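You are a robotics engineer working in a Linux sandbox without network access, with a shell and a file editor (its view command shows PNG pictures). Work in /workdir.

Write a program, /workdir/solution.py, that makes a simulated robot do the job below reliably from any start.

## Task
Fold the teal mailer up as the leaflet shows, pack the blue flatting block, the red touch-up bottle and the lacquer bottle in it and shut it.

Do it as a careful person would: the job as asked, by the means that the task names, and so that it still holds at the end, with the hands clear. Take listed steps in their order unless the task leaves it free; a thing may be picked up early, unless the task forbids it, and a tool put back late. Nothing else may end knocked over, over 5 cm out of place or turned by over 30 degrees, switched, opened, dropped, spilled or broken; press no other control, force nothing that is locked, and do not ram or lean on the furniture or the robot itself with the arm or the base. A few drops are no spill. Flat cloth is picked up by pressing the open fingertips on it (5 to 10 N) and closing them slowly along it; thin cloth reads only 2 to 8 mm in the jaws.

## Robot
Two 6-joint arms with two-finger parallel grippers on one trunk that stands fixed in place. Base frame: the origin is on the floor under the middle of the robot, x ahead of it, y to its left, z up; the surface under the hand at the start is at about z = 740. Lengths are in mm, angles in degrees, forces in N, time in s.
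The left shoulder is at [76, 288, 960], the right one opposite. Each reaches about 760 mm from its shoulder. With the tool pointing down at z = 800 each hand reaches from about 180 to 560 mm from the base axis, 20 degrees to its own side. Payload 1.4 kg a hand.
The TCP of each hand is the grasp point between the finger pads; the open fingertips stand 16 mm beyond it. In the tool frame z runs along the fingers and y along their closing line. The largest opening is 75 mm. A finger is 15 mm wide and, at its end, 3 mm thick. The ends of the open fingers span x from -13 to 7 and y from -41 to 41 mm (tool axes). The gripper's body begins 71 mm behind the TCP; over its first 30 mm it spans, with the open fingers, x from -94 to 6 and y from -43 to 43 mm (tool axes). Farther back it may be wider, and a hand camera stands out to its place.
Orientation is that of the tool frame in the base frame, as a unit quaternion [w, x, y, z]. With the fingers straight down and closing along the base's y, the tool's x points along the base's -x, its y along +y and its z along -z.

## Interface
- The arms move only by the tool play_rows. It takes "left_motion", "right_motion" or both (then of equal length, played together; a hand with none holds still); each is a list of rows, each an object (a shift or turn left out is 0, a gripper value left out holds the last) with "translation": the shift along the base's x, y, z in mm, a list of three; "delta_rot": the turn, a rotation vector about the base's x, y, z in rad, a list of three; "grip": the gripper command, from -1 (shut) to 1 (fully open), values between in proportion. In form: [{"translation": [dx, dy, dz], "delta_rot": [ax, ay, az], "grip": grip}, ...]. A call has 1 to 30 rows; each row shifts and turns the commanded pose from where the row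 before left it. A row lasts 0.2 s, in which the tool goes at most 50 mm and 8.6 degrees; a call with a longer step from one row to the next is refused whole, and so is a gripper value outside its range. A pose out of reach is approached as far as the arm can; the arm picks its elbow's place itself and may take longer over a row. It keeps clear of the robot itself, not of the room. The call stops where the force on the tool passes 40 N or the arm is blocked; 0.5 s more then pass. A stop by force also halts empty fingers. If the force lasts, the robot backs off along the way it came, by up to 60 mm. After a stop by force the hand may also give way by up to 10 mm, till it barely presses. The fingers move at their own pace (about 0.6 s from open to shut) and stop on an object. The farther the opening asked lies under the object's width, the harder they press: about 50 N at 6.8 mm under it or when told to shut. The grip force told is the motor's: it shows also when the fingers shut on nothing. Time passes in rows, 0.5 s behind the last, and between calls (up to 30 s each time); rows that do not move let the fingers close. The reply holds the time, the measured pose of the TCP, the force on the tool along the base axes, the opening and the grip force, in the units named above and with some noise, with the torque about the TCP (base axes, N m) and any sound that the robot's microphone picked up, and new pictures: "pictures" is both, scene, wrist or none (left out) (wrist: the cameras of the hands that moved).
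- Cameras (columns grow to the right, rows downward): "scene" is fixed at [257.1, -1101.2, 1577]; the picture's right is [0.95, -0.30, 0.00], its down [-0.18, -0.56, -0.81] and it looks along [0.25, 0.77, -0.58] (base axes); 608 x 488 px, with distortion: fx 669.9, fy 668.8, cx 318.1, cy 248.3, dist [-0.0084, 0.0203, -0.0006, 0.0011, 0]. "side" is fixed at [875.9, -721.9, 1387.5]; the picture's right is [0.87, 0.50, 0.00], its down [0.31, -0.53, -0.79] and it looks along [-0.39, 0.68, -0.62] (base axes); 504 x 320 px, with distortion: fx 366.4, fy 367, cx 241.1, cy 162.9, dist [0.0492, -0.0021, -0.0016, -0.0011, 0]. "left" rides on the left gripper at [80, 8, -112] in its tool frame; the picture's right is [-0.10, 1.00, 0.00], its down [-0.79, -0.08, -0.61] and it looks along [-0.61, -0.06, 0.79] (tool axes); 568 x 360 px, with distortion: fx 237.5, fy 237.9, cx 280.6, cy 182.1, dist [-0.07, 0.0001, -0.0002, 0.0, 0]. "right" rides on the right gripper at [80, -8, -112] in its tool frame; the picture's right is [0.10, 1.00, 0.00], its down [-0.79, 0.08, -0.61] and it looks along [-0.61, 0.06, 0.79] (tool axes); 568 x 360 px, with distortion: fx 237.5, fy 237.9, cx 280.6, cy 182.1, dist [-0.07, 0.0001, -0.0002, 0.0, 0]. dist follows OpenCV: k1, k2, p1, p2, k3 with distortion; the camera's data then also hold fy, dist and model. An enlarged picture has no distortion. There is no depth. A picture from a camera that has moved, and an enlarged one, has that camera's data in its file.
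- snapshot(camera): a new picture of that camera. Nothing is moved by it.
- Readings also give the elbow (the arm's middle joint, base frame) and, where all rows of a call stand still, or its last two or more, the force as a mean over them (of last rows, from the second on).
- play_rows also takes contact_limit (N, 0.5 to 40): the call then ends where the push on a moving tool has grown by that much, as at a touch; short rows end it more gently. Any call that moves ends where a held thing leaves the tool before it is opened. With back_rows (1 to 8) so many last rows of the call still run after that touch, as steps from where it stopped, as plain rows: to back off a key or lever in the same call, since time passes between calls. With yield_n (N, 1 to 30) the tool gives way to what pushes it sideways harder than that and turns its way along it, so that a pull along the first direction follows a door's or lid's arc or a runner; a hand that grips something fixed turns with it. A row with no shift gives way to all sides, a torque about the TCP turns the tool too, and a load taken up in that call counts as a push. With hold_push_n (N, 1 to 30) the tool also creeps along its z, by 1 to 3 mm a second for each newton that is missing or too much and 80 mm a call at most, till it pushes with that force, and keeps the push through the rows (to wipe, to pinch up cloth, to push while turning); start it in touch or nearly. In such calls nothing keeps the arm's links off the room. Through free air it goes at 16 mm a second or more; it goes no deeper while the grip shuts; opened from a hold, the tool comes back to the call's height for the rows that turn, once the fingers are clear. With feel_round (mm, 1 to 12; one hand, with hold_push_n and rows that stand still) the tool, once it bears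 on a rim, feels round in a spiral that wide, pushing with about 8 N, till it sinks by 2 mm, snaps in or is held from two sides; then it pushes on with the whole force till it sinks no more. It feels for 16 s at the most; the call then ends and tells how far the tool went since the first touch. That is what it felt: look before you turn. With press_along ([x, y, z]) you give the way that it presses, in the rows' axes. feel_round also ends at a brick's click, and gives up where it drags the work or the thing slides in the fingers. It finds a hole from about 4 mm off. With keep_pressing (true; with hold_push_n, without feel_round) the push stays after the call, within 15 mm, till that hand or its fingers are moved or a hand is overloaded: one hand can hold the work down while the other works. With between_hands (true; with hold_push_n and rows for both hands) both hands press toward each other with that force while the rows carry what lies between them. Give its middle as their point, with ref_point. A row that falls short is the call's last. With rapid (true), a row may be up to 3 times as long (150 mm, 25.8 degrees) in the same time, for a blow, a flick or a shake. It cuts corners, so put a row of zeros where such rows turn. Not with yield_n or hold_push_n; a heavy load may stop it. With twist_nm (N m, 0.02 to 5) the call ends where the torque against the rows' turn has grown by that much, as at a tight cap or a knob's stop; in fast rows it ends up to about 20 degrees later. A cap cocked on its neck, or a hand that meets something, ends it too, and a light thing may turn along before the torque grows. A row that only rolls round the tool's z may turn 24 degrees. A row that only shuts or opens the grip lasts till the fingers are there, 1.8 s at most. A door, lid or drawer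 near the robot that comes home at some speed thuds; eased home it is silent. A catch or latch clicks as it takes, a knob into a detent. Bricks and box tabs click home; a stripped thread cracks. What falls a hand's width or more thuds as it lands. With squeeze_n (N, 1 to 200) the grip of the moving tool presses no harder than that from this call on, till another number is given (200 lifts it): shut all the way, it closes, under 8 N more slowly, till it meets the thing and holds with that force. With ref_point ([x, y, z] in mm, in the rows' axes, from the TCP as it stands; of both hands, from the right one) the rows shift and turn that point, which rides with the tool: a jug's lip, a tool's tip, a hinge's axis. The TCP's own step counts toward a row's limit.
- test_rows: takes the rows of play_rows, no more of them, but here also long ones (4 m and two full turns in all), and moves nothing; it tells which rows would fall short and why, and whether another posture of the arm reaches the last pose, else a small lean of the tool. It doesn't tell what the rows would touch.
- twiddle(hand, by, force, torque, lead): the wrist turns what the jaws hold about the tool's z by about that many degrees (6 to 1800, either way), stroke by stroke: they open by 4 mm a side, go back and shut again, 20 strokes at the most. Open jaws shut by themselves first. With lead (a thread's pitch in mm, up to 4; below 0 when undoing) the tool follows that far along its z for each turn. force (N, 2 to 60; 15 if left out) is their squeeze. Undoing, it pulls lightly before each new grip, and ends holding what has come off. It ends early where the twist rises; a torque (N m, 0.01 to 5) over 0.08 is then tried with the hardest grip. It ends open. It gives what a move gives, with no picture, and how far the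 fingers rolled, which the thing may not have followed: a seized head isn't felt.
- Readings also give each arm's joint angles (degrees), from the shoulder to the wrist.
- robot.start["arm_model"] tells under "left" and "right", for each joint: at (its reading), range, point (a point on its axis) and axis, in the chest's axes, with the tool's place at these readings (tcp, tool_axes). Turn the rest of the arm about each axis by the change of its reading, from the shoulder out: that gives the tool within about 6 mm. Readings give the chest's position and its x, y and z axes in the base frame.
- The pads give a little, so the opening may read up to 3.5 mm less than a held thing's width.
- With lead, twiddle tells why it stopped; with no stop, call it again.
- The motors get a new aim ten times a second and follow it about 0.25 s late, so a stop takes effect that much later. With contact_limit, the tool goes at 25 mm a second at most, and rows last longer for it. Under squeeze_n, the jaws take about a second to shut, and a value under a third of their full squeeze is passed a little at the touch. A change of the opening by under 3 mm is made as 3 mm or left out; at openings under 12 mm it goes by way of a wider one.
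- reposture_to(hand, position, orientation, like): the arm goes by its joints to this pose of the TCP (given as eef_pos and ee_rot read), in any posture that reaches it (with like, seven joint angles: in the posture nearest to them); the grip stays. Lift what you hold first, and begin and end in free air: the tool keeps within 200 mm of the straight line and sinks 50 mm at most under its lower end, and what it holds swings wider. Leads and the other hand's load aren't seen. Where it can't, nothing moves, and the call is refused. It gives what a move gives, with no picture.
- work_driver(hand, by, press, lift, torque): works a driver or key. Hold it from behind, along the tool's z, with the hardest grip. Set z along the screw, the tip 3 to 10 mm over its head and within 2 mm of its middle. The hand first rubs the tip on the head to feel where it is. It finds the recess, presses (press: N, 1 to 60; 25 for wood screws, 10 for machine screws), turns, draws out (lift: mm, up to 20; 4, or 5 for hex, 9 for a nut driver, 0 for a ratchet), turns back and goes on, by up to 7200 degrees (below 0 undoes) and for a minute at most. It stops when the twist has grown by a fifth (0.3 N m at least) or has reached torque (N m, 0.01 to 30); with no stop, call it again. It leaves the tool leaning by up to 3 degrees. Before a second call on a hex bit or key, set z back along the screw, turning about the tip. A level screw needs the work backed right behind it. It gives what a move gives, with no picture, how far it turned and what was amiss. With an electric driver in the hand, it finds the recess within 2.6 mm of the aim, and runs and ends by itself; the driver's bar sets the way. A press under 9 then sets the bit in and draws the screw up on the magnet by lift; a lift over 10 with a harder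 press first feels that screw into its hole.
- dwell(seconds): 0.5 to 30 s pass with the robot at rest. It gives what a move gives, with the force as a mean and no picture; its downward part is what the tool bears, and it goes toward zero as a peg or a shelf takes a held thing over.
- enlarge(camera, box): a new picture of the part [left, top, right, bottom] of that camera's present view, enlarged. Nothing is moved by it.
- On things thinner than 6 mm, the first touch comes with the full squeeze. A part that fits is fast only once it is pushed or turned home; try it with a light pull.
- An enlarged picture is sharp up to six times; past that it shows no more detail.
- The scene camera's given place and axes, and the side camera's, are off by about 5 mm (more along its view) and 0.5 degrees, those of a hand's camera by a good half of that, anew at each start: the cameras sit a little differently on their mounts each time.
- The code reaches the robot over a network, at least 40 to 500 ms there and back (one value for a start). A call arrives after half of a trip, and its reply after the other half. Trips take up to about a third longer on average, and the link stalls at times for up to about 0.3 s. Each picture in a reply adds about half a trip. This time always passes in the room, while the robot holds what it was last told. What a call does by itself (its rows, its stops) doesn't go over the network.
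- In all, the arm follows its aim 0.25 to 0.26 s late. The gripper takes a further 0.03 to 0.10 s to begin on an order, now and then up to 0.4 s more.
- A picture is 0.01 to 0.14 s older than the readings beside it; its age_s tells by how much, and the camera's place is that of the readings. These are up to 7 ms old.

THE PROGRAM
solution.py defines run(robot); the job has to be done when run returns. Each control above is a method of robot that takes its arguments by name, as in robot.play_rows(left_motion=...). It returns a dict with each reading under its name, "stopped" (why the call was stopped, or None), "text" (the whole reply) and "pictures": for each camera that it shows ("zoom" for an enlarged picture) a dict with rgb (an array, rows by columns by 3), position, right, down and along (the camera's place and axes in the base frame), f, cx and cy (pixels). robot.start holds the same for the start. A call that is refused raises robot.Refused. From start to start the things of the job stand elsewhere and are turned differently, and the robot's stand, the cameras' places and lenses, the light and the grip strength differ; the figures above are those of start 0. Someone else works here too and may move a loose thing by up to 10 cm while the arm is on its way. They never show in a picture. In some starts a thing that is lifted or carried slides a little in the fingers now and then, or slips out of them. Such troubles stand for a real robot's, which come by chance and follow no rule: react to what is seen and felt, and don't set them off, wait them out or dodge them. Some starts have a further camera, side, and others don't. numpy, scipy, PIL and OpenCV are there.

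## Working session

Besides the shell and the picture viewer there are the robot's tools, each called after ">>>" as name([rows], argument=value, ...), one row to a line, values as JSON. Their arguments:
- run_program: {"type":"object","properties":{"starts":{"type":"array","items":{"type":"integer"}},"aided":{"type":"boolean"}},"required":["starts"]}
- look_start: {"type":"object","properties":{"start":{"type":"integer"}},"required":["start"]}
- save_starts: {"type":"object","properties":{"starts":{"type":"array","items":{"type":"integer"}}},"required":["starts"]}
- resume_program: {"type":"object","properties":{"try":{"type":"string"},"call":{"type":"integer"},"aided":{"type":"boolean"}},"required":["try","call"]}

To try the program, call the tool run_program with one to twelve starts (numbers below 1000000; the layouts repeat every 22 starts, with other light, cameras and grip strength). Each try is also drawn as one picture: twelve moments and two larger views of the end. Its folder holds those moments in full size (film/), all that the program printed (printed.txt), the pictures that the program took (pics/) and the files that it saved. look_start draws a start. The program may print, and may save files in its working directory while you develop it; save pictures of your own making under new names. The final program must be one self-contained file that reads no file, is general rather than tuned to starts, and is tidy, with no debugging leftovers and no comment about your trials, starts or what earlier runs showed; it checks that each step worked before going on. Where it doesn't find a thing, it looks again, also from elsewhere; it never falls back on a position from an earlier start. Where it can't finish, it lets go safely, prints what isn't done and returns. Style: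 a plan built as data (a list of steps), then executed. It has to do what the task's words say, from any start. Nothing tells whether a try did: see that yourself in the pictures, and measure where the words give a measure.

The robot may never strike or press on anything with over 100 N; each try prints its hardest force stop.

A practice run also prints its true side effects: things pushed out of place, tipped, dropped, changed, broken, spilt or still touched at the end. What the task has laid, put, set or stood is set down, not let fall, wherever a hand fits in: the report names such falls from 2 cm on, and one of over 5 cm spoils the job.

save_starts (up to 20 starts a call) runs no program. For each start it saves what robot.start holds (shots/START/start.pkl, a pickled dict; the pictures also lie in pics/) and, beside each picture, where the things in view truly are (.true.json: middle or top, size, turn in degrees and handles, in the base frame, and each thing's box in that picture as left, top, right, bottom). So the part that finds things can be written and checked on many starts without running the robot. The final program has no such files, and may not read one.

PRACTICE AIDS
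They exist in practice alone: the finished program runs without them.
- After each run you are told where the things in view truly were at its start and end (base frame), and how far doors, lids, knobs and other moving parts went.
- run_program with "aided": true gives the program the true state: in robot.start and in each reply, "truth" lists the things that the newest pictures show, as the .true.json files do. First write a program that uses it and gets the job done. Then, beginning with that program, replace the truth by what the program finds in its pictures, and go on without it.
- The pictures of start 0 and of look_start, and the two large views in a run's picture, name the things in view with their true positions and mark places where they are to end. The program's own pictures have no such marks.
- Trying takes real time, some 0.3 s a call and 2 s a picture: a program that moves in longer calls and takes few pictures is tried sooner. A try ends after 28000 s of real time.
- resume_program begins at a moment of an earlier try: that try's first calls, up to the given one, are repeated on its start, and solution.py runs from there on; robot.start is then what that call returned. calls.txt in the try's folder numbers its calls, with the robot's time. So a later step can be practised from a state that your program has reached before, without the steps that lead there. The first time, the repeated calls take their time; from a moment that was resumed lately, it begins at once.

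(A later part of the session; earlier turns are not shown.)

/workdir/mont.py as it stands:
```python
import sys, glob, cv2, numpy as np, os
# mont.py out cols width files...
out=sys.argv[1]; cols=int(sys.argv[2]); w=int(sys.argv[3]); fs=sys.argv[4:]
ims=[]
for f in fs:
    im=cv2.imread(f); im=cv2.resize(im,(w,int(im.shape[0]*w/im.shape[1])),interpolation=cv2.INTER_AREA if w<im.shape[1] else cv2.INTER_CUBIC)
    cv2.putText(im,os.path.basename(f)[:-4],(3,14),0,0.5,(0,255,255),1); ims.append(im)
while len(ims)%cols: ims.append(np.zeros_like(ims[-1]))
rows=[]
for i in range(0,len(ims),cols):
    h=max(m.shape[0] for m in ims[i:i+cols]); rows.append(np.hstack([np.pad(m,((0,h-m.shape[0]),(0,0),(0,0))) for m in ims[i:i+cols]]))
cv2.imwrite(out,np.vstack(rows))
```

>>> run_program(starts=[0,3,14,17], aided=true)

```text
start 0: the program ran to its end; ended at 540 s after 278 calls; force stops 0; side effects: none; picture: runs/065_start0/film.png
truly, at the start (base frame, mm): teal mailer middle [500.0, -141.0, 741.0], turned -15.0 degrees; blue flatting block middle [496.0, -311.0, 750.0], turned -150.0 degrees; teal mailer inside top [501.0, -137.0, 743.0], turned -15.0 degrees; red touch-up bottle middle [708.0, 124.0, 760.0], turned 0.0 degrees; lacquer bottle middle [380.0, 35.0, 760.0], turned -9.0 degrees; teal mailer left front ear middle [379.0, -191.0, 741.0], turned to -0.0 degrees (shut 90.0, open 0.0); teal mailer left wall top middle [351.0, -101.0, 741.0], turned to -0.0 degrees (shut 90.0, open 0.0); teal mailer left outer wall middle [386.0, -110.0, 741.0], turned to -0.0 degrees (shut 90.0, open 0.0); teal mailer left inner wall middle [318.0, -92.0, 741.0], turned to -0.0 degrees (shut 90.0, open 0.0); teal mailer left lid wing middle [447.0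, 40.0, 741.0], turned to 0.0 degrees (shut 90.0, open 0.0); teal mailer front wall middle [479.0, -219.0, 741.0], turned to 0.0 degrees (shut 90.0, open 0.0); teal mailer left back ear middle [421.0, -37.0, 741.0], turned to 0.0 degrees (shut 90.0, open 0.0); teal mailer lid middle [542.0, 15.0, 741.0], turned to -0.0 degrees (shut 90.0, open 0.0); teal mailer tuck flap middle [562.0, 88.0, 741.0], turned to -0.0 degrees (shut 90.0, open 0.0); teal mailer back wall middle [522.0, -62.0, 741.0], turned to -0.0 degrees (shut 90.0, open 0.0); teal mailer right front ear middle [580.0, -245.0, 741.0], turned to -0.0 degrees (shut 90.0, open 0.0)
truly, at the end (base frame, mm): teal mailer middle [422.0, 0.0, 741.0], turned -103.0 degrees; blue flatting block middle [604.0, -351.0, 750.0], turned 175.0 degrees; teal mailer inside top [425.0, -1.0, 743.0], turned -103.0 degrees; red touch-up bottle middle [589.0, 428.0, 760.0], turned 30.0 degrees; lacquer bottle middle [391.0, 432.0, 760.0], turned 56.0 degrees; teal mailer front wall middle [350.0, 17.0, 762.0], turned to 39.2 degrees (shut 90.0, open 0.0); teal mailer right front ear middle [326.0, -84.0, 761.0], turned to 0.4 degrees (shut 90.0, open 0.0); teal mailer right outer wall middle [394.0, -116.0, 742.0], turned to 0.0 degrees (shut 90.0, open 0.0); teal mailer back wall middle [475.0, -13.0, 774.0], turned to 79.1 degrees (shut 90.0, open 0.0); teal mailer right back ear middle [451.0, -114.0, 772.0], turned to -1.2 degrees (shut 90.0, open 0.0); teal mailer right wall top middle [386.0, -151.0, 742.0], turned to 0.0 degrees (shut 90.0, open 0.0); teal mailer right lid wing middle [466.0, -112.0, 852.0], turned to 0.5 degrees (shut 90.0, open 0.0); teal mailer lid middle [489.0, -17.0, 852.0], turned to 1.1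 degrees (shut 90.0, open 0.0); teal mailer right inner wall middle [378.0, -184.0, 743.0], turned to 2.9 degrees (shut 90.0, open 0.0); teal mailer left front ear middle [375.0, 118.0, 761.0], turned to 0.7 degrees (shut 90.0, open 0.0); teal mailer left lid wing middle [511.0, 79.0, 852.0], turned to 1.1 degrees (shut 90.0, open 0.0)
truly, parts that move: teal mailer left front ear turns from 90 (shut) to 0 (open) degrees: -0 at the start, -0 to 0.8 on the way, 0.7 at the end; teal mailer left wall top turns from 90 (shut) to 0 (open) degrees: -0 at the start, -0.5 to -0 on the way, -0.4 at the end; teal mailer left outer wall turns from 90 (shut) to 0 (open) degrees: -0 at the start, -0.2 to 0.9 on the way, 0 at the end; teal mailer left inner wall turns from 90 (shut) to 0 (open) degrees: -0 at the start, -0 to 0.5 on the way, 0.4 at the end; teal mailer left lid wing turns from 90 (shut) to 0 (open) degrees: 0 at the start, 0 to 1.3 on the way, 1.1 at the end; teal mailer front wall turns from 90 (shut) to 0 (open) degrees: 0 at the start, -14.9 to 98.3 on the way, 39.2 at the end; teal mailer left back ear turns from 90 (shut) to 0 (open) degrees: 0 at the start, -6.2 to 1.4 on the way, -1.2 at the end; teal mailer lid turns from 90 (shut) to 0 (open) degrees: -0 at the start, -0.2 to 13.6 on the way, 1.1 at the end

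start 3: the program ran to its end; ended at 182 s after 125 calls; force stops 0; side effects: none; picture: runs/065_start3/film.png
truly, at the start (base frame, mm): teal mailer middle [435.0, 15.0, 741.0], turned -77.0 degrees; blue flatting block middle [364.0, -287.0, 750.0], turned -155.0 degrees; teal mailer inside top [438.0, 16.0, 743.0], turned -77.0 degrees; red touch-up bottle middle [362.0, 437.0, 760.0], turned 96.0 degrees; lacquer bottle middle [283.0, 208.0, 760.0], turned 169.0 degrees; teal mailer front wall middle [355.0, -3.0, 741.0], turned to 0.0 degrees (shut 90.0, open 0.0); teal mailer right front ear middle [380.0, -104.0, 741.0], turned to -0.0 degrees (shut 90.0, open 0.0); teal mailer left front ear middle [333.0, 99.0, 741.0], turned to -0.0 degrees (shut 90.0, open 0.0); teal mailer left inner wall middle [392.0, 200.0, 741.0], turned to -0.0 degrees (shut 90.0, open 0.0); teal mailer left wall top middle [400.0, 166.0, 741.0], turned to -0.0 degrees (shut 90.0, open 0.0); teal mailer left outer wall middle [408.0, 131.0, 741.0], turned to -0.0 degrees (shut 90.0, open 0.0); teal mailer right outer wall middle [461.0, -100.0, 741.0], turned to -0.0 degrees (shut 90.0, open 0.0); teal mailer right wall top middle [469.0, -135.0, 741.0], turned to -0.0 degrees (shut 90.0, open 0.0); teal mailer right inner wall middle [477.0, -169.0, 741.0], turned to -0.0 degrees (shut 90.0, open 0.0); teal mailer left back ear middle [489.0, 134.0, 741.0], turned to 0.0 degrees (shut 90.0, open 0.0); teal mailer back wall middle [514.0, 33.0, 741.0], turned to -0.0 degrees (shut 90.0, open 0.0)
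truly, at the end (base frame, mm): teal mailer middle [435.0, 15.0, 741.0], turned -77.0 degrees; blue flatting block middle [364.0, -287.0, 750.0], turned -155.0 degrees; teal mailer inside top [438.0, 16.0, 743.0], turned -77.0 degrees; red touch-up bottle middle [362.0, 437.0, 760.0], turned 96.0 degrees; lacquer bottle middle [285.0, 212.0, 760.0], turned 169.0 degrees; teal mailer left inner wall middle [392.0, 200.0, 741.0], turned to -0.0 degrees (shut 90.0, open 0.0); teal mailer left front ear middle [333.0, 99.0, 741.0], turned to -0.0 degrees (shut 90.0, open 0.0); teal mailer left wall top middle [400.0, 166.0, 741.0], turned to -0.0 degrees (shut 90.0, open 0.0); teal mailer left outer wall middle [408.0, 131.0, 741.0], turned to -0.0 degrees (shut 90.0, open 0.0); teal mailer left back ear middle [489.0, 134.0, 741.0], turned to 0.0 degrees (shut 90.0, open 0.0); teal mailer front wall middle [355.0, -3.0, 741.0], turned to 0.0 degrees (shut 90.0, open 0.0); teal mailer back wall middle [514.0, 33.0, 741.0], turned to -0.0 degrees (shut 90.0, open 0.0); teal mailer left lid wing middle [569.0, 147.0, 741.0], turned to 0.0 degrees (shut 90.0, open 0.0); teal mailer right front ear middle [380.0, -104.0, 741.0], turned to -0.0 degrees (shut 90.0, open 0.0); teal mailer right inner wall middle [477.0, -169.0, 741.0], turned to -0.0 degrees (shut 90.0, open 0.0); teal mailer right wall top middle [469.0, -135.0, 741.0], turned to -0.0 degrees (shut 90.0, open 0.0)
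truly, parts that move: teal mailer front wall turns from 90 (shut) to 0 (open) degrees: 0 at the start, 0 to 0 on the way, 0 at the end; teal mailer right front ear turns from 90 (shut) to 0 (open) degrees: -0 at the start, -0 to -0 on the way, -0 at the end; teal mailer left front ear turns from 90 (shut) to 0 (open) degrees: -0 at the start, -0 to -0 on the way, -0 at the end; teal mailer left inner wall turns from 90 (shut) to 0 (open) degrees: -0 at the start, -0 to -0 on the way, -0 at the end; teal mailer left wall top turns from 90 (shut) to 0 (open) degrees: -0 at the start, -0 to -0 on the way, -0 at the end; teal mailer left outer wall turns from 90 (shut) to 0 (open) degrees: -0 at the start, -0 to -0 on the way, -0 at the end; teal mailer right outer wall turns from 90 (shut) to 0 (open) degrees: -0 at the start, -0 to -0 on the way, -0 at the end; teal mailer right wall top turns from 90 (shut) to 0 (open) degrees: -0 at the start, -0 to -0 on the way, -0 at the end

start 14: the program ran to its end; ended at 172 s after 134 calls; force stops 0; side effects: none; picture: runs/065_start14/film.png
truly, at the start (base frame, mm): teal mailer middle [458.0, 70.0, 741.0], turned -79.0 degrees; blue flatting block middle [618.0, -130.0, 750.0], turned 114.0 degrees; teal mailer inside top [462.0, 71.0, 743.0], turned -79.0 degrees; red touch-up bottle middle [536.0, 385.0, 760.0], turned 116.0 degrees; lacquer bottle middle [636.0, 336.0, 760.0], turned 73.0 degrees; teal mailer right front ear middle [399.0, -47.0, 741.0], turned to -0.0 degrees (shut 90.0, open 0.0); teal mailer left front ear middle [360.0, 158.0, 741.0], turned to -0.0 degrees (shut 90.0, open 0.0); teal mailer left inner wall middle [422.0, 256.0, 741.0], turned to -0.0 degrees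 (shut 90.0, open 0.0); teal mailer front wall middle [378.0, 55.0, 741.0], turned to 0.0 degrees (shut 90.0, open 0.0); teal mailer left wall top middle [429.0, 222.0, 741.0], turned to -0.0 degrees (shut 90.0, open 0.0); teal mailer right outer wall middle [480.0, -46.0, 741.0], turned to -0.0 degrees (shut 90.0, open 0.0); teal mailer right wall top middle [487.0, -81.0, 741.0], turned to -0.0 degrees (shut 90.0, open 0.0); teal mailer right inner wall middle [493.0, -115.0, 741.0], turned to -0.0 degrees (shut 90.0, open 0.0); teal mailer left outer wall middle [435.0, 187.0, 741.0], turned to -0.0 degrees (shut 90.0, open 0.0); teal mailer right back ear middle [556.0, -17.0, 741.0], turned to 0.0 degrees (shut 90.0, open 0.0); teal mailer left back ear middle [517.0, 187.0, 741.0], turned to 0.0 degrees (shut 90.0, open 0.0)
truly, at the end (base frame, mm): teal mailer middle [458.0, 70.0, 741.0], turned -79.0 degrees; blue flatting block middle [626.0, -146.0, 750.0], turned 113.0 degrees; teal mailer inside top [462.0, 71.0, 743.0], turned -79.0 degrees; red touch-up bottle middle [528.0, 449.0, 760.0], turned 124.0 degrees; lacquer bottle middle [564.0, 549.0, 760.0], turned 96.0 degrees; teal mailer right inner wall middle [493.0, -115.0, 741.0], turned to -0.0 degrees (shut 90.0, open 0.0); teal mailer right back ear middle [556.0, -17.0, 741.0], turned to 0.0 degrees (shut 90.0, open 0.0); teal mailer right wall top middle [487.0, -81.0, 741.0], turned to -0.0 degrees (shut 90.0, open 0.0); teal mailer right lid wing middle [634.0, 4.0, 741.0], turned to 0.0 degrees (shut 90.0, open 0.0); teal mailer right outer wall middle [480.0, -46.0, 741.0], turned to -0.0 degrees (shut 90.0, open 0.0); teal mailer right front ear middle [399.0, -47.0, 741.0], turned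 to -0.0 degrees (shut 90.0, open 0.0); teal mailer back wall middle [538.0, 86.0, 741.0], turned to -0.0 degrees (shut 90.0, open 0.0); teal mailer lid middle [616.0, 101.0, 741.0], turned to -0.0 degrees (shut 90.0, open 0.0); teal mailer left inner wall middle [422.0, 256.0, 741.0], turned to -0.0 degrees (shut 90.0, open 0.0); teal mailer left wall top middle [429.0, 222.0, 741.0], turned to -0.0 degrees (shut 90.0, open 0.0); teal mailer tuck flap middle [691.0, 115.0, 741.0], turned to -0.0 degrees (shut 90.0, open 0.0)
truly, parts that move: teal mailer right front ear turns from 90 (shut) to 0 (open) degrees: -0 at the start, -0 to -0 on the way, -0 at the end; teal mailer left front ear turns from 90 (shut) to 0 (open) degrees: -0 at the start, -0 to -0 on the way, -0 at the end; teal mailer left inner wall turns from 90 (shut) to 0 (open) degrees: -0 at the start, -0 to -0 on the way, -0 at the end; teal mailer front wall turns from 90 (shut) to 0 (open) degrees: 0 at the start, 0 to 0 on the way, 0 at the end; teal mailer left wall top turns from 90 (shut) to 0 (open) degrees: -0 at the start, -0 to -0 on the way, -0 at the end; teal mailer right outer wall turns from 90 (shut) to 0 (open) degrees: -0 at the start, -0 to -0 on the way, -0 at the end; teal mailer right wall top turns from 90 (shut) to 0 (open) degrees: -0 at the start, -0 to -0 on the way, -0 at the end; teal mailer right inner wall turns from 90 (shut) to 0 (open) degrees: -0 at the start, -0 to -0 on the way, -0 at the end

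start 17: the program ran to its end; ended at 269 s after 191 calls; force stops 0; side effects: kit box right inner is still touched; picture: runs/065_start17/film.png
truly, at the start (base frame, mm): teal mailer middle [546.0, 104.0, 741.0], turned 108.0 degrees; blue flatting block middle [310.0, -202.0, 750.0], turned -135.0 degrees; teal mailer inside top [542.0, 102.0, 743.0], turned 108.0 degrees; red touch-up bottle middle [277.0, 453.0, 760.0], turned -65.0 degrees; lacquer bottle middle [477.0, 384.0, 760.0], turned -81.0 degrees; teal mailer tuck flap middle [320.0, 31.0, 741.0], turned to -0.0 degrees (shut 90.0, open 0.0); teal mailer lid middle [392.0, 54.0, 741.0], turned to -0.0 degrees (shut 90.0, open 0.0); teal mailer left lid wing middle [423.0, -39.0, 741.0], turned to 0.0 degrees (shut 90.0, open 0.0); teal mailer right lid wing middle [363.0, 148.0, 741.0], turned to 0.0 degrees (shut 90.0, open 0.0); teal mailer right inner wall middle [488.0, 284.0, 741.0], turned to -0.0 degrees (shut 90.0, open 0.0); teal mailer back wall middle [468.0, 79.0, 741.0], turned to -0.0 degrees (shut 90.0, open 0.0); teal mailer right back ear middle [438.0, 178.0, 741.0], turned to 0.0 degrees (shut 90.0, open 0.0); teal mailer right wall top middle [499.0, 251.0, 741.0], turned to -0.0 degrees (shut 90.0, open 0.0); teal mailer left back ear middle [502.0, -20.0, 741.0], turned to 0.0 degrees (shut 90.0, open 0.0); teal mailer right outer wall middle [510.0, 216.0, 741.0], turned to -0.0 degrees (shut 90.0, open 0.0); teal mailer left outer wall middle [582.0, -9.0, 741.0], turned to -0.0 degrees (shut 90.0, open 0.0)
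truly, at the end (base frame, mm): teal mailer middle [373.0, -4.0, 764.0], turned -90.0 degrees; blue flatting block middle [575.0, -308.0, 750.0], turned 179.0 degrees; teal mailer inside top [377.0, -4.0, 765.0], turned -90.0 degrees; red touch-up bottle middle [277.0, 453.0, 760.0], turned -65.0 degrees; lacquer bottle middle [474.0, 444.0, 760.0], turned -73.0 degrees; teal mailer right inner wall middle [379.0, -189.0, 788.0], turned to 9.7 degrees (shut 90.0, open 0.0); teal mailer right wall top middle [375.0, -158.0, 773.0], turned to 9.6 degrees (shut 90.0, open 0.0); teal mailer left front ear middle [295.0, 100.0, 783.0], turned to 0.5 degrees (shut 90.0, open 0.0); teal mailer right outer wall middle [374.0, -122.0, 768.0], turned to 7.2 degrees (shut 90.0, open 0.0); teal mailer front wall middle [294.0, -4.0, 783.0], turned to 0.1 degrees (shut 90.0, open 0.0); teal mailer right back ear middle [451.0, -108.0, 749.0], turned to 0.0 degrees (shut 90.0, open 0.0); teal mailer right front ear middle [295.0, -108.0, 784.0], turned to 0.6 degrees (shut 90.0, open 0.0); teal mailer left outer wall middle [373.0, 114.0, 764.0], turned to 0.2 degrees (shut 90.0, open 0.0); teal mailer left wall top middle [373.0, 150.0, 764.0], turned to -0.0 degrees (shut 90.0, open 0.0); teal mailer right lid wing middle [532.0, -102.0, 743.0], turned to 0.0 degrees (shut 90.0, open 0.0); teal mailer left inner wall middle [373.0, 185.0, 764.0], turned to 0.0 degrees (shut 90.0, open 0.0)
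truly, parts that move: teal mailer tuck flap turns from 90 (shut) to 0 (open) degrees: -0 at the start, -0 to 0.8 on the way, 0.8 at the end; teal mailer lid turns from 90 (shut) to 0 (open) degrees: -0 at the start, -0 to 5.7 on the way, 5.7 at the end; teal mailer left lid wing turns from 90 (shut) to 0 (open) degrees: 0 at the start, 0 to 0 on the way, 0 at the end; teal mailer right lid wing turns from 90 (shut) to 0 (open) degrees: 0 at the start, 0 to 0.1 on the way, 0 at the end; teal mailer right inner wall turns from 90 (shut) to 0 (open) degrees: -0 at the start, -0 to 14.1 on the way, 9.7 at the end; teal mailer back wall turns from 90 (shut) to 0 (open) degrees: -0 at the start, -0.2 to 7.2 on the way, 7.2 at the end; teal mailer right back ear turns from 90 (shut) to 0 (open) degrees: 0 at the start, 0 to 0 on the way, 0 at the end; teal mailer right wall top turns from 90 (shut) to 0 (open) degrees: -0 at the start, -0.1 to 11.9 on the way, 9.6 at the end
```

```bash
cd /workdir; for d in $(ls -d runs/*|tail -4); do echo "--- $d"; grep -c unsteady $d/log.txt; grep "== \(step\|end\)" $d/log.txt | tail -1; tail -1 $d/log.txt | grep -o "Trouble: .*\|[A-Za-z]*Error.*" | cut -c1-200; done
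```

```text
--- runs/065_start0
0
Traceback (most recent call last): File "solution.py", line 1776, in run note('== step', i, step.__name__, args, 'call', rig.robot.n); _dump(rig, 'ck%d.pkl' % i); step(rig, *args) ~~~~^^^^^^^^^^^^ File "solution.py", line 1260, in hold_front pinch(rig, hand, [(p, R)], "front wall") ~~~~~^^^^^^^^^^^^^^^^^^^^^^^^^^^^^^^^^^^ File "solution.py", line 1095, in pinch raise Trouble(f"the {hand} hand missed the {what}") <run_path>.Trouble: the right hand missed the front wall
Trouble: the right hand missed the front wall
--- runs/065_start14
0
Traceback (most recent call last): File "solution.py", line 1776, in run note('== step', i, step.__name__, args, 'call', rig.robot.n); _dump(rig, 'ck%d.pkl' % i); step(rig, *args) ~~~~^^^^^^^^^^^^ File "solution.py", line 1653, in clear_bench pitch = take(rig, thing, (24, 36, 48, 56)) File "solution.py", line 1596, in take raise Trouble(f"the {hand} hand kept missing the {thing.name}") <run_path>.Trouble: the right hand kept missing the blue flatting block
Trouble: the right hand kept missing the blue flatting block
--- runs/065_start17
0
Traceback (most recent call last): File "solution.py", line 1776, in run note('== step', i, step.__name__, args, 'call', rig.robot.n); _dump(rig, 'ck%d.pkl' % i); step(rig, *args) ~~~~^^^^^^^^^^^^ File "solution.py", line 1151, in take_front pinch(rig, "left", what="front wall") ~~~~~^^^^^^^^^^^^^^^^^^^^^^^^^^^^^^^^ File "solution.py", line 1095, in pinch raise Trouble(f"the {hand} hand missed the {what}") <run_path>.Trouble: the left hand missed the front wall
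Trouble: the left hand missed the front wall
--- runs/065_start3
0
Traceback (most recent call last): File "solution.py", line 1776, in run note('== step', i, step.__name__, args, 'call', rig.robot.n); _dump(rig, 'ck%d.pkl' % i); step(rig, *args) ~~~~^^^^^^^^^^^^ File "solution.py", line 1653, in clear_bench pitch = take(rig, thing, (24, 36, 48, 56)) File "solution.py", line 1596, in take raise Trouble(f"the {hand} hand kept missing the {thing.name}") <run_path>.Trouble: the left hand kept missing the lacquer bottle
Trouble: the left hand kept missing the lacquer bottle
```

```bash
cd /workdir; for s in 3 14; do echo "--- $s"; sed -n '/step 4/,$p' runs/065_start$s/log.txt | grep -v Traceback | cut -c1-130 | tail -32; done; python mont.py tmp/m.jpg 4 400 $(ls runs/065_start3/v*.jpg | tail -4) $(ls runs/065_start14/v*.jpg | tail -4)
```

```text
--- 3
# 72 left hand out of reach, approached as far as the arm can: row 1 (row 1: the arm would meet the robot's body; short by 6.0 mm 
gap 18.7 [291.8 209.7 777.9]
spot cream left 0.71 [289.8 211.6 760. ] 0.00 True T[285, 212, 760] y169.0 t0
# 79 left hand out of reach, approached as far as the arm can: row 5 (row 5: the arm would meet the robot's body; short by 14.0 mm
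# 80 left hand out of reach, approached as far as the arm can: row 1 (row 1: the arm would meet the robot's body; short by 7.0 mm 
# 81 left hand out of reach, approached as far as the arm can: row 1 (row 1: the arm would meet the robot's body; short by 6.0 mm 
# 82 left hand out of reach, approached as far as the arm can: row 1 (row 1: the arm would meet the robot's body; short by 7.0 mm 
gap 18.7 [292.4 209. 778.1]
spot cream left 0.77 [290.1 211.3 760. ] 0.00 True T[285, 212, 760] y169.0 t0
# 89 left hand out of reach, approached as far as the arm can: row 5 (row 5: the arm would meet the robot's body; short by 14.0 mm
# 90 left hand out of reach, approached as far as the arm can: row 1 (row 1: the arm would meet the robot's body; short by 7.0 mm 
# 91 left hand out of reach, approached as far as the arm can: row 1 (row 1: the arm would meet the robot's body; short by 7.0 mm 
# 92 left hand out of reach, approached as far as the arm can: row 1 (row 1: the arm would meet the robot's body; short by 7.0 mm 
gap 18.7 [292.9 210.5 778.7]
spot cream left 0.77 [290.1 211.8 760. ] 0.00 True T[285, 213, 760] y169.0 t0
# 99 left hand out of reach, approached as far as the arm can: row 5 (row 5: the arm would meet the robot's body; short by 14.0 mm
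# 100 left hand out of reach, approached as far as the arm can: row 1 (row 1: the arm would meet the robot's body; short by 7.0 mm
# 101 left hand out of reach, approached as far as the arm can: row 1 (row 1: the arm would meet the robot's body; short by 8.0 mm
# 102 left hand out of reach, approached as far as the arm can: row 1 (row 1: the arm would meet the robot's body; short by 7.0 mm
gap 18.7 [292.3 210.3 777.9]
spot cream left 0.75 [290. 211. 760.] 0.00 True T[285, 212, 760] y169.0 t0
# 109 left hand out of reach, approached as far as the arm can: row 5 (row 5: the arm would meet the robot's body; short by 14.0 m
# 110 left hand out of reach, approached as far as the arm can: row 1 (row 1: the arm would meet the robot's body; short by 7.0 mm
# 111 left hand out of reach, approached as far as the arm can: row 1 (row 1: the arm would meet the robot's body; short by 7.0 mm
# 112 left hand out of reach, approached as far as the arm can: row 1 (row 1: the arm would meet the robot's body; short by 5.0 mm
gap 18.7 [292.7 209.4 777.6]
spot cream left 0.76 [289.5 210.9 760. ] 0.00 True T[285, 212, 760] y169.0 t0
# 119 left hand out of reach, approached as far as the arm can: row 5 (row 5: the arm would meet the robot's body; short by 14.0 m
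# 120 left hand out of reach, approached as far as the arm can: row 1 (row 1: the arm would meet the robot's body; short by 7.0 mm
# 121 left hand out of reach, approached as far as the arm can: row 1 (row 1: the arm would meet the robot's body; short by 6.0 mm
# 122 left hand out of reach, approached as far as the arm can: row 1 (row 1: the arm would meet the robot's body; short by 7.0 mm
gap 18.7 [291.8 210.1 776.7]
--- 14
spot blue right 0.37 [ 608. -173.6 750. ] 20.0 True T[618, -130, 750] y114.0 t0
spot blue right 0.75 [ 602.8 -138.2 750. ] 24.0 True T[618, -130, 750] y114.0 t0
== step 5 clear_bench [] call 45
spot red left 0.87 [537.6 378. 760. ] 0.00 True T[536, 385, 760] y116.0 t0
gap 30.8 [540.6 378.7 752.1]
! moved 52 red tou [536.0 386.0 760.0] [528.0 446.0 772.0] 0
! moved 54 red tou [527.0 446.0 770.0] [526.0 447.0 764.0] 1
parked [530. 440. 760.]
spot red left 0.83 [531. 441.2 760. ] 0.00 True T[528, 449, 760] y124.0 t0
spot cream left 0.79 [638.9 323.7 760. ] 0.00 True T[636, 336, 760] y73.0 t0
spot cream left 0.81 [639.6 324. 760. ] 0.00 True T[636, 336, 760] y73.0 t0
gap 30.9 [641.5 324.6 747.4]
! moved 68 lacquer [636.0 336.0 760.0] [564.0 549.0 773.0] 0
! moved 72 lacquer [564.0 549.0 770.0] [565.0 549.0 766.0] 0
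! moved 73 lacquer [565.0 549.0 766.0] [564.0 549.0 760.0] 0
parked [570. 540. 760.]
spot cream left 0.72 [571.8 542.2 760. ] 0.00 True T[564, 549, 760] y96.0 t0
spot blue right 0.80 [ 610.9 -141.3 750. ] 24.0 True T[618, -130, 750] y114.0 t0
spot blue right 0.80 [ 612. -143.1 750. ] 22.0 True T[618, -130, 750] y114.0 t0
gap 59.3 [ 615.3 -142.8 746.3]
spot blue right 0.80 [ 613.1 -146.5 750. ] 22.0 True T[619, -135, 750] y112.0 t0
gap 59.3 [ 615.9 -147.2 746. ]
spot blue right 0.80 [ 614.1 -150.5 750. ] 22.0 True T[620, -138, 750] y113.0 t0
gap 59.3 [ 618.2 -150.1 749.1]
spot blue right 0.80 [ 615.9 -152.4 750. ] 22.0 True T[622, -141, 750] y113.0 t0
gap 59.3 [ 618. -151.7 747.8]
spot blue right 0.80 [ 616.8 -153.7 750. ] 22.0 True T[623, -142, 750] y113.0 t0
gap 59.3 [ 619.7 -152.4 745.8]
spot blue right 0.80 [ 618.4 -156.6 750. ] 22.0 True T[623, -143, 750] y113.0 t0
gap 59.5 [ 617.7 -156.8 741.4]
spot blue right 0.80 [ 619.7 -157.5 750. ] 22.0 True T[625, -146, 750] y113.0 t0
gap 59.7 [ 619.2 -157.1 742.1]
```

View /workdir/tmp/m.jpg

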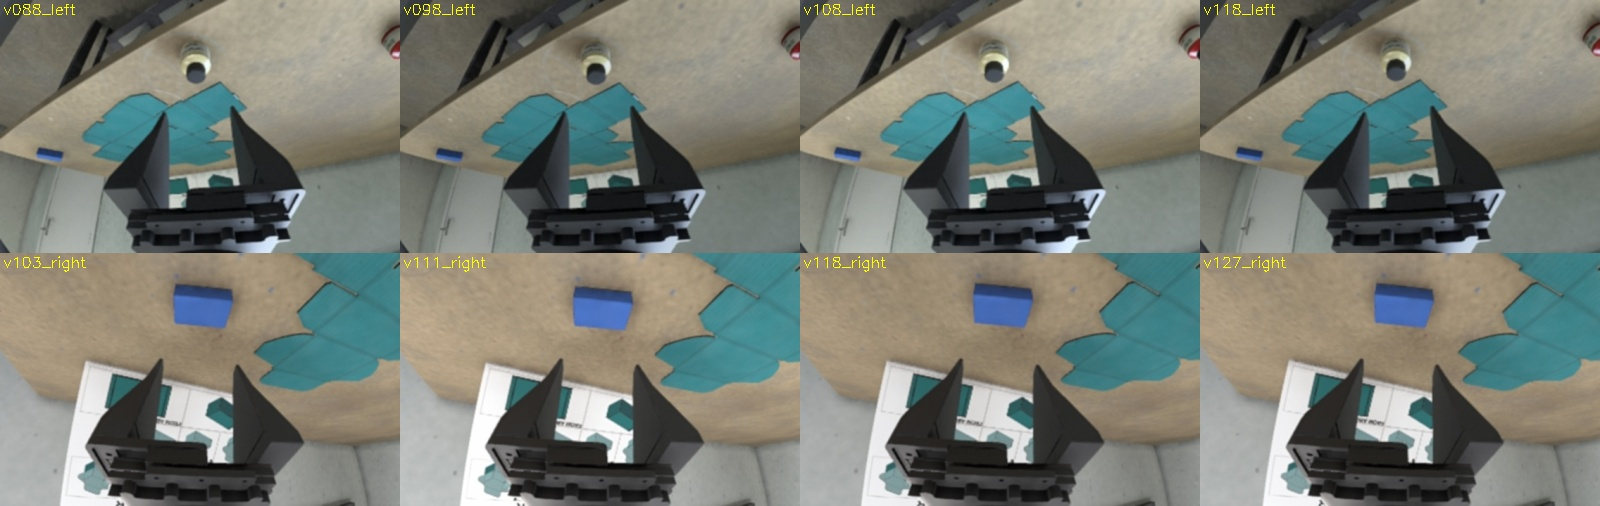

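```bash
cd /workdir; for s in 17 0; do echo "--- $s"; sed -n '/step 10/,$p' runs/065_start$s/log.txt | grep -v Traceback | cut -c1-230 | tail -32; done; python mont.py tmp/m.jpg 4 400 $(ls runs/065_start17/v*.jpg | tail -2) $(ls runs/065_start17/film/* | tail -2)  $(ls runs/065_start0/v*.jpg | tail -15|head -8)
```

```text
--- 17
== step 10 overhang_front [] call 155
overhang -62.9 [380.5 -40.6 264.9]
look 168 [0.65 0.77 0.72] [291.7 -44.6 740. 0. 0. -90.3]  | true [280.0, -42.0, 742.0] y-90.0 t0
overhang 30.1 [291.7 -44.6 -90.3]
== step 11 lift_blank [] call 168
seesaw 744.9 [187.1 -0.8 739.2] 208.0 [ 0.4 -0.2 3.7]
pinch 2.1
look 188 [0.56 0.45] [382.7 -8.4 764.1 0.4 14.7 -90.9] back=7 lid=7 RO=8 RT=10 RI=10 | true [372.0, -4.0, 765.0] y-90.0 t15 RI=10 RO=7 RT=10
== step 12 take_front [] call 188
# 189 left hand out of reach, approached as far as the arm can: row 8 (row 8: the arm would meet the robot's body; short by 12.0 mm and 0.0 degrees)
# 189 stopped in row 8 (left hand): the arm was blocked (arm near the robot's body); the commanded pose is now the measured one
# 190 left hand out of reach, approached as far as the arm can: row 3 (row 3: the arm would meet the robot's body; short by 9.0 mm and 0.0 degrees)
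pinch 0.00
--- 0
== step 10 overhang_front [] call 174
overhang -20.6 [419.5 -4.6 271.2]
look 187 [0.71 0.75 0.65] [366. -4.8 740. 0. 0. -89.6]  | true [379.0, -8.0, 741.0] y-90.0 t0
overhang 32.3 [366. -4.8 -89.6]
== step 11 lift_blank [] call 187
seesaw 744.9 [262.2 38.8 737.4] 284.0 [0.4 0.2 2.4]
pinch 2.0
look 207 [0.56 0.31] [422.5 -8.5 761.6 0.4 13.7 -91. ] back=7 lid=6 RO=7 RT=10 RI=10 | true [437.0, -12.0, 763.0] y-92.0 t14 RI=12 RO=7 RT=9
== step 12 take_front [] call 207
pinch 2.3
== step 13 fold_back [] call 213
look 235 [0.49 0.51 0.76] [405.8 -1.7 740. 0. 0. -89.9] front=49 back=45 | true [419.0, -6.0, 741.0] y-91.0 t0 front=49 RI=3
== step 14 fold_front [] call 235
[52.6 22.1 3.6]
[-22.5 -36.6 6.2] [-7.1 1.2 4.9] [52.9 26.9 3.7]
peek 244 [433.0, -3.0, 741.0] y-100.0 t0 back=45 front=74 RI=3
look 253 [0.36 0.52 0.88] [420.2 0.8 740. 0. 0. -99. ] front=82 back=45 | true [434.0, -3.0, 741.0] y-100.0 t0 front=51 RI=3
== step 15 press_back [] call 253
[ 15. -27.4 64.5] [ 15. -31.6 59.5] [1.4 0.4 2.3]
peek 263 [424.0, -1.0, 741.0] y-103.0 t0 back=137 front=51 LBE=-4 lid=8 RBE=-4
look 273 [0.41 0.42 0.56] [ 410.5 4. 740. 0. 0. -102. ] front=80 back=82 | true [423.0, 0.0, 742.0] y-103.0 t0 front=51 RI=3
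== step 16 hold_front [right] call 273
pinch 0.00
```

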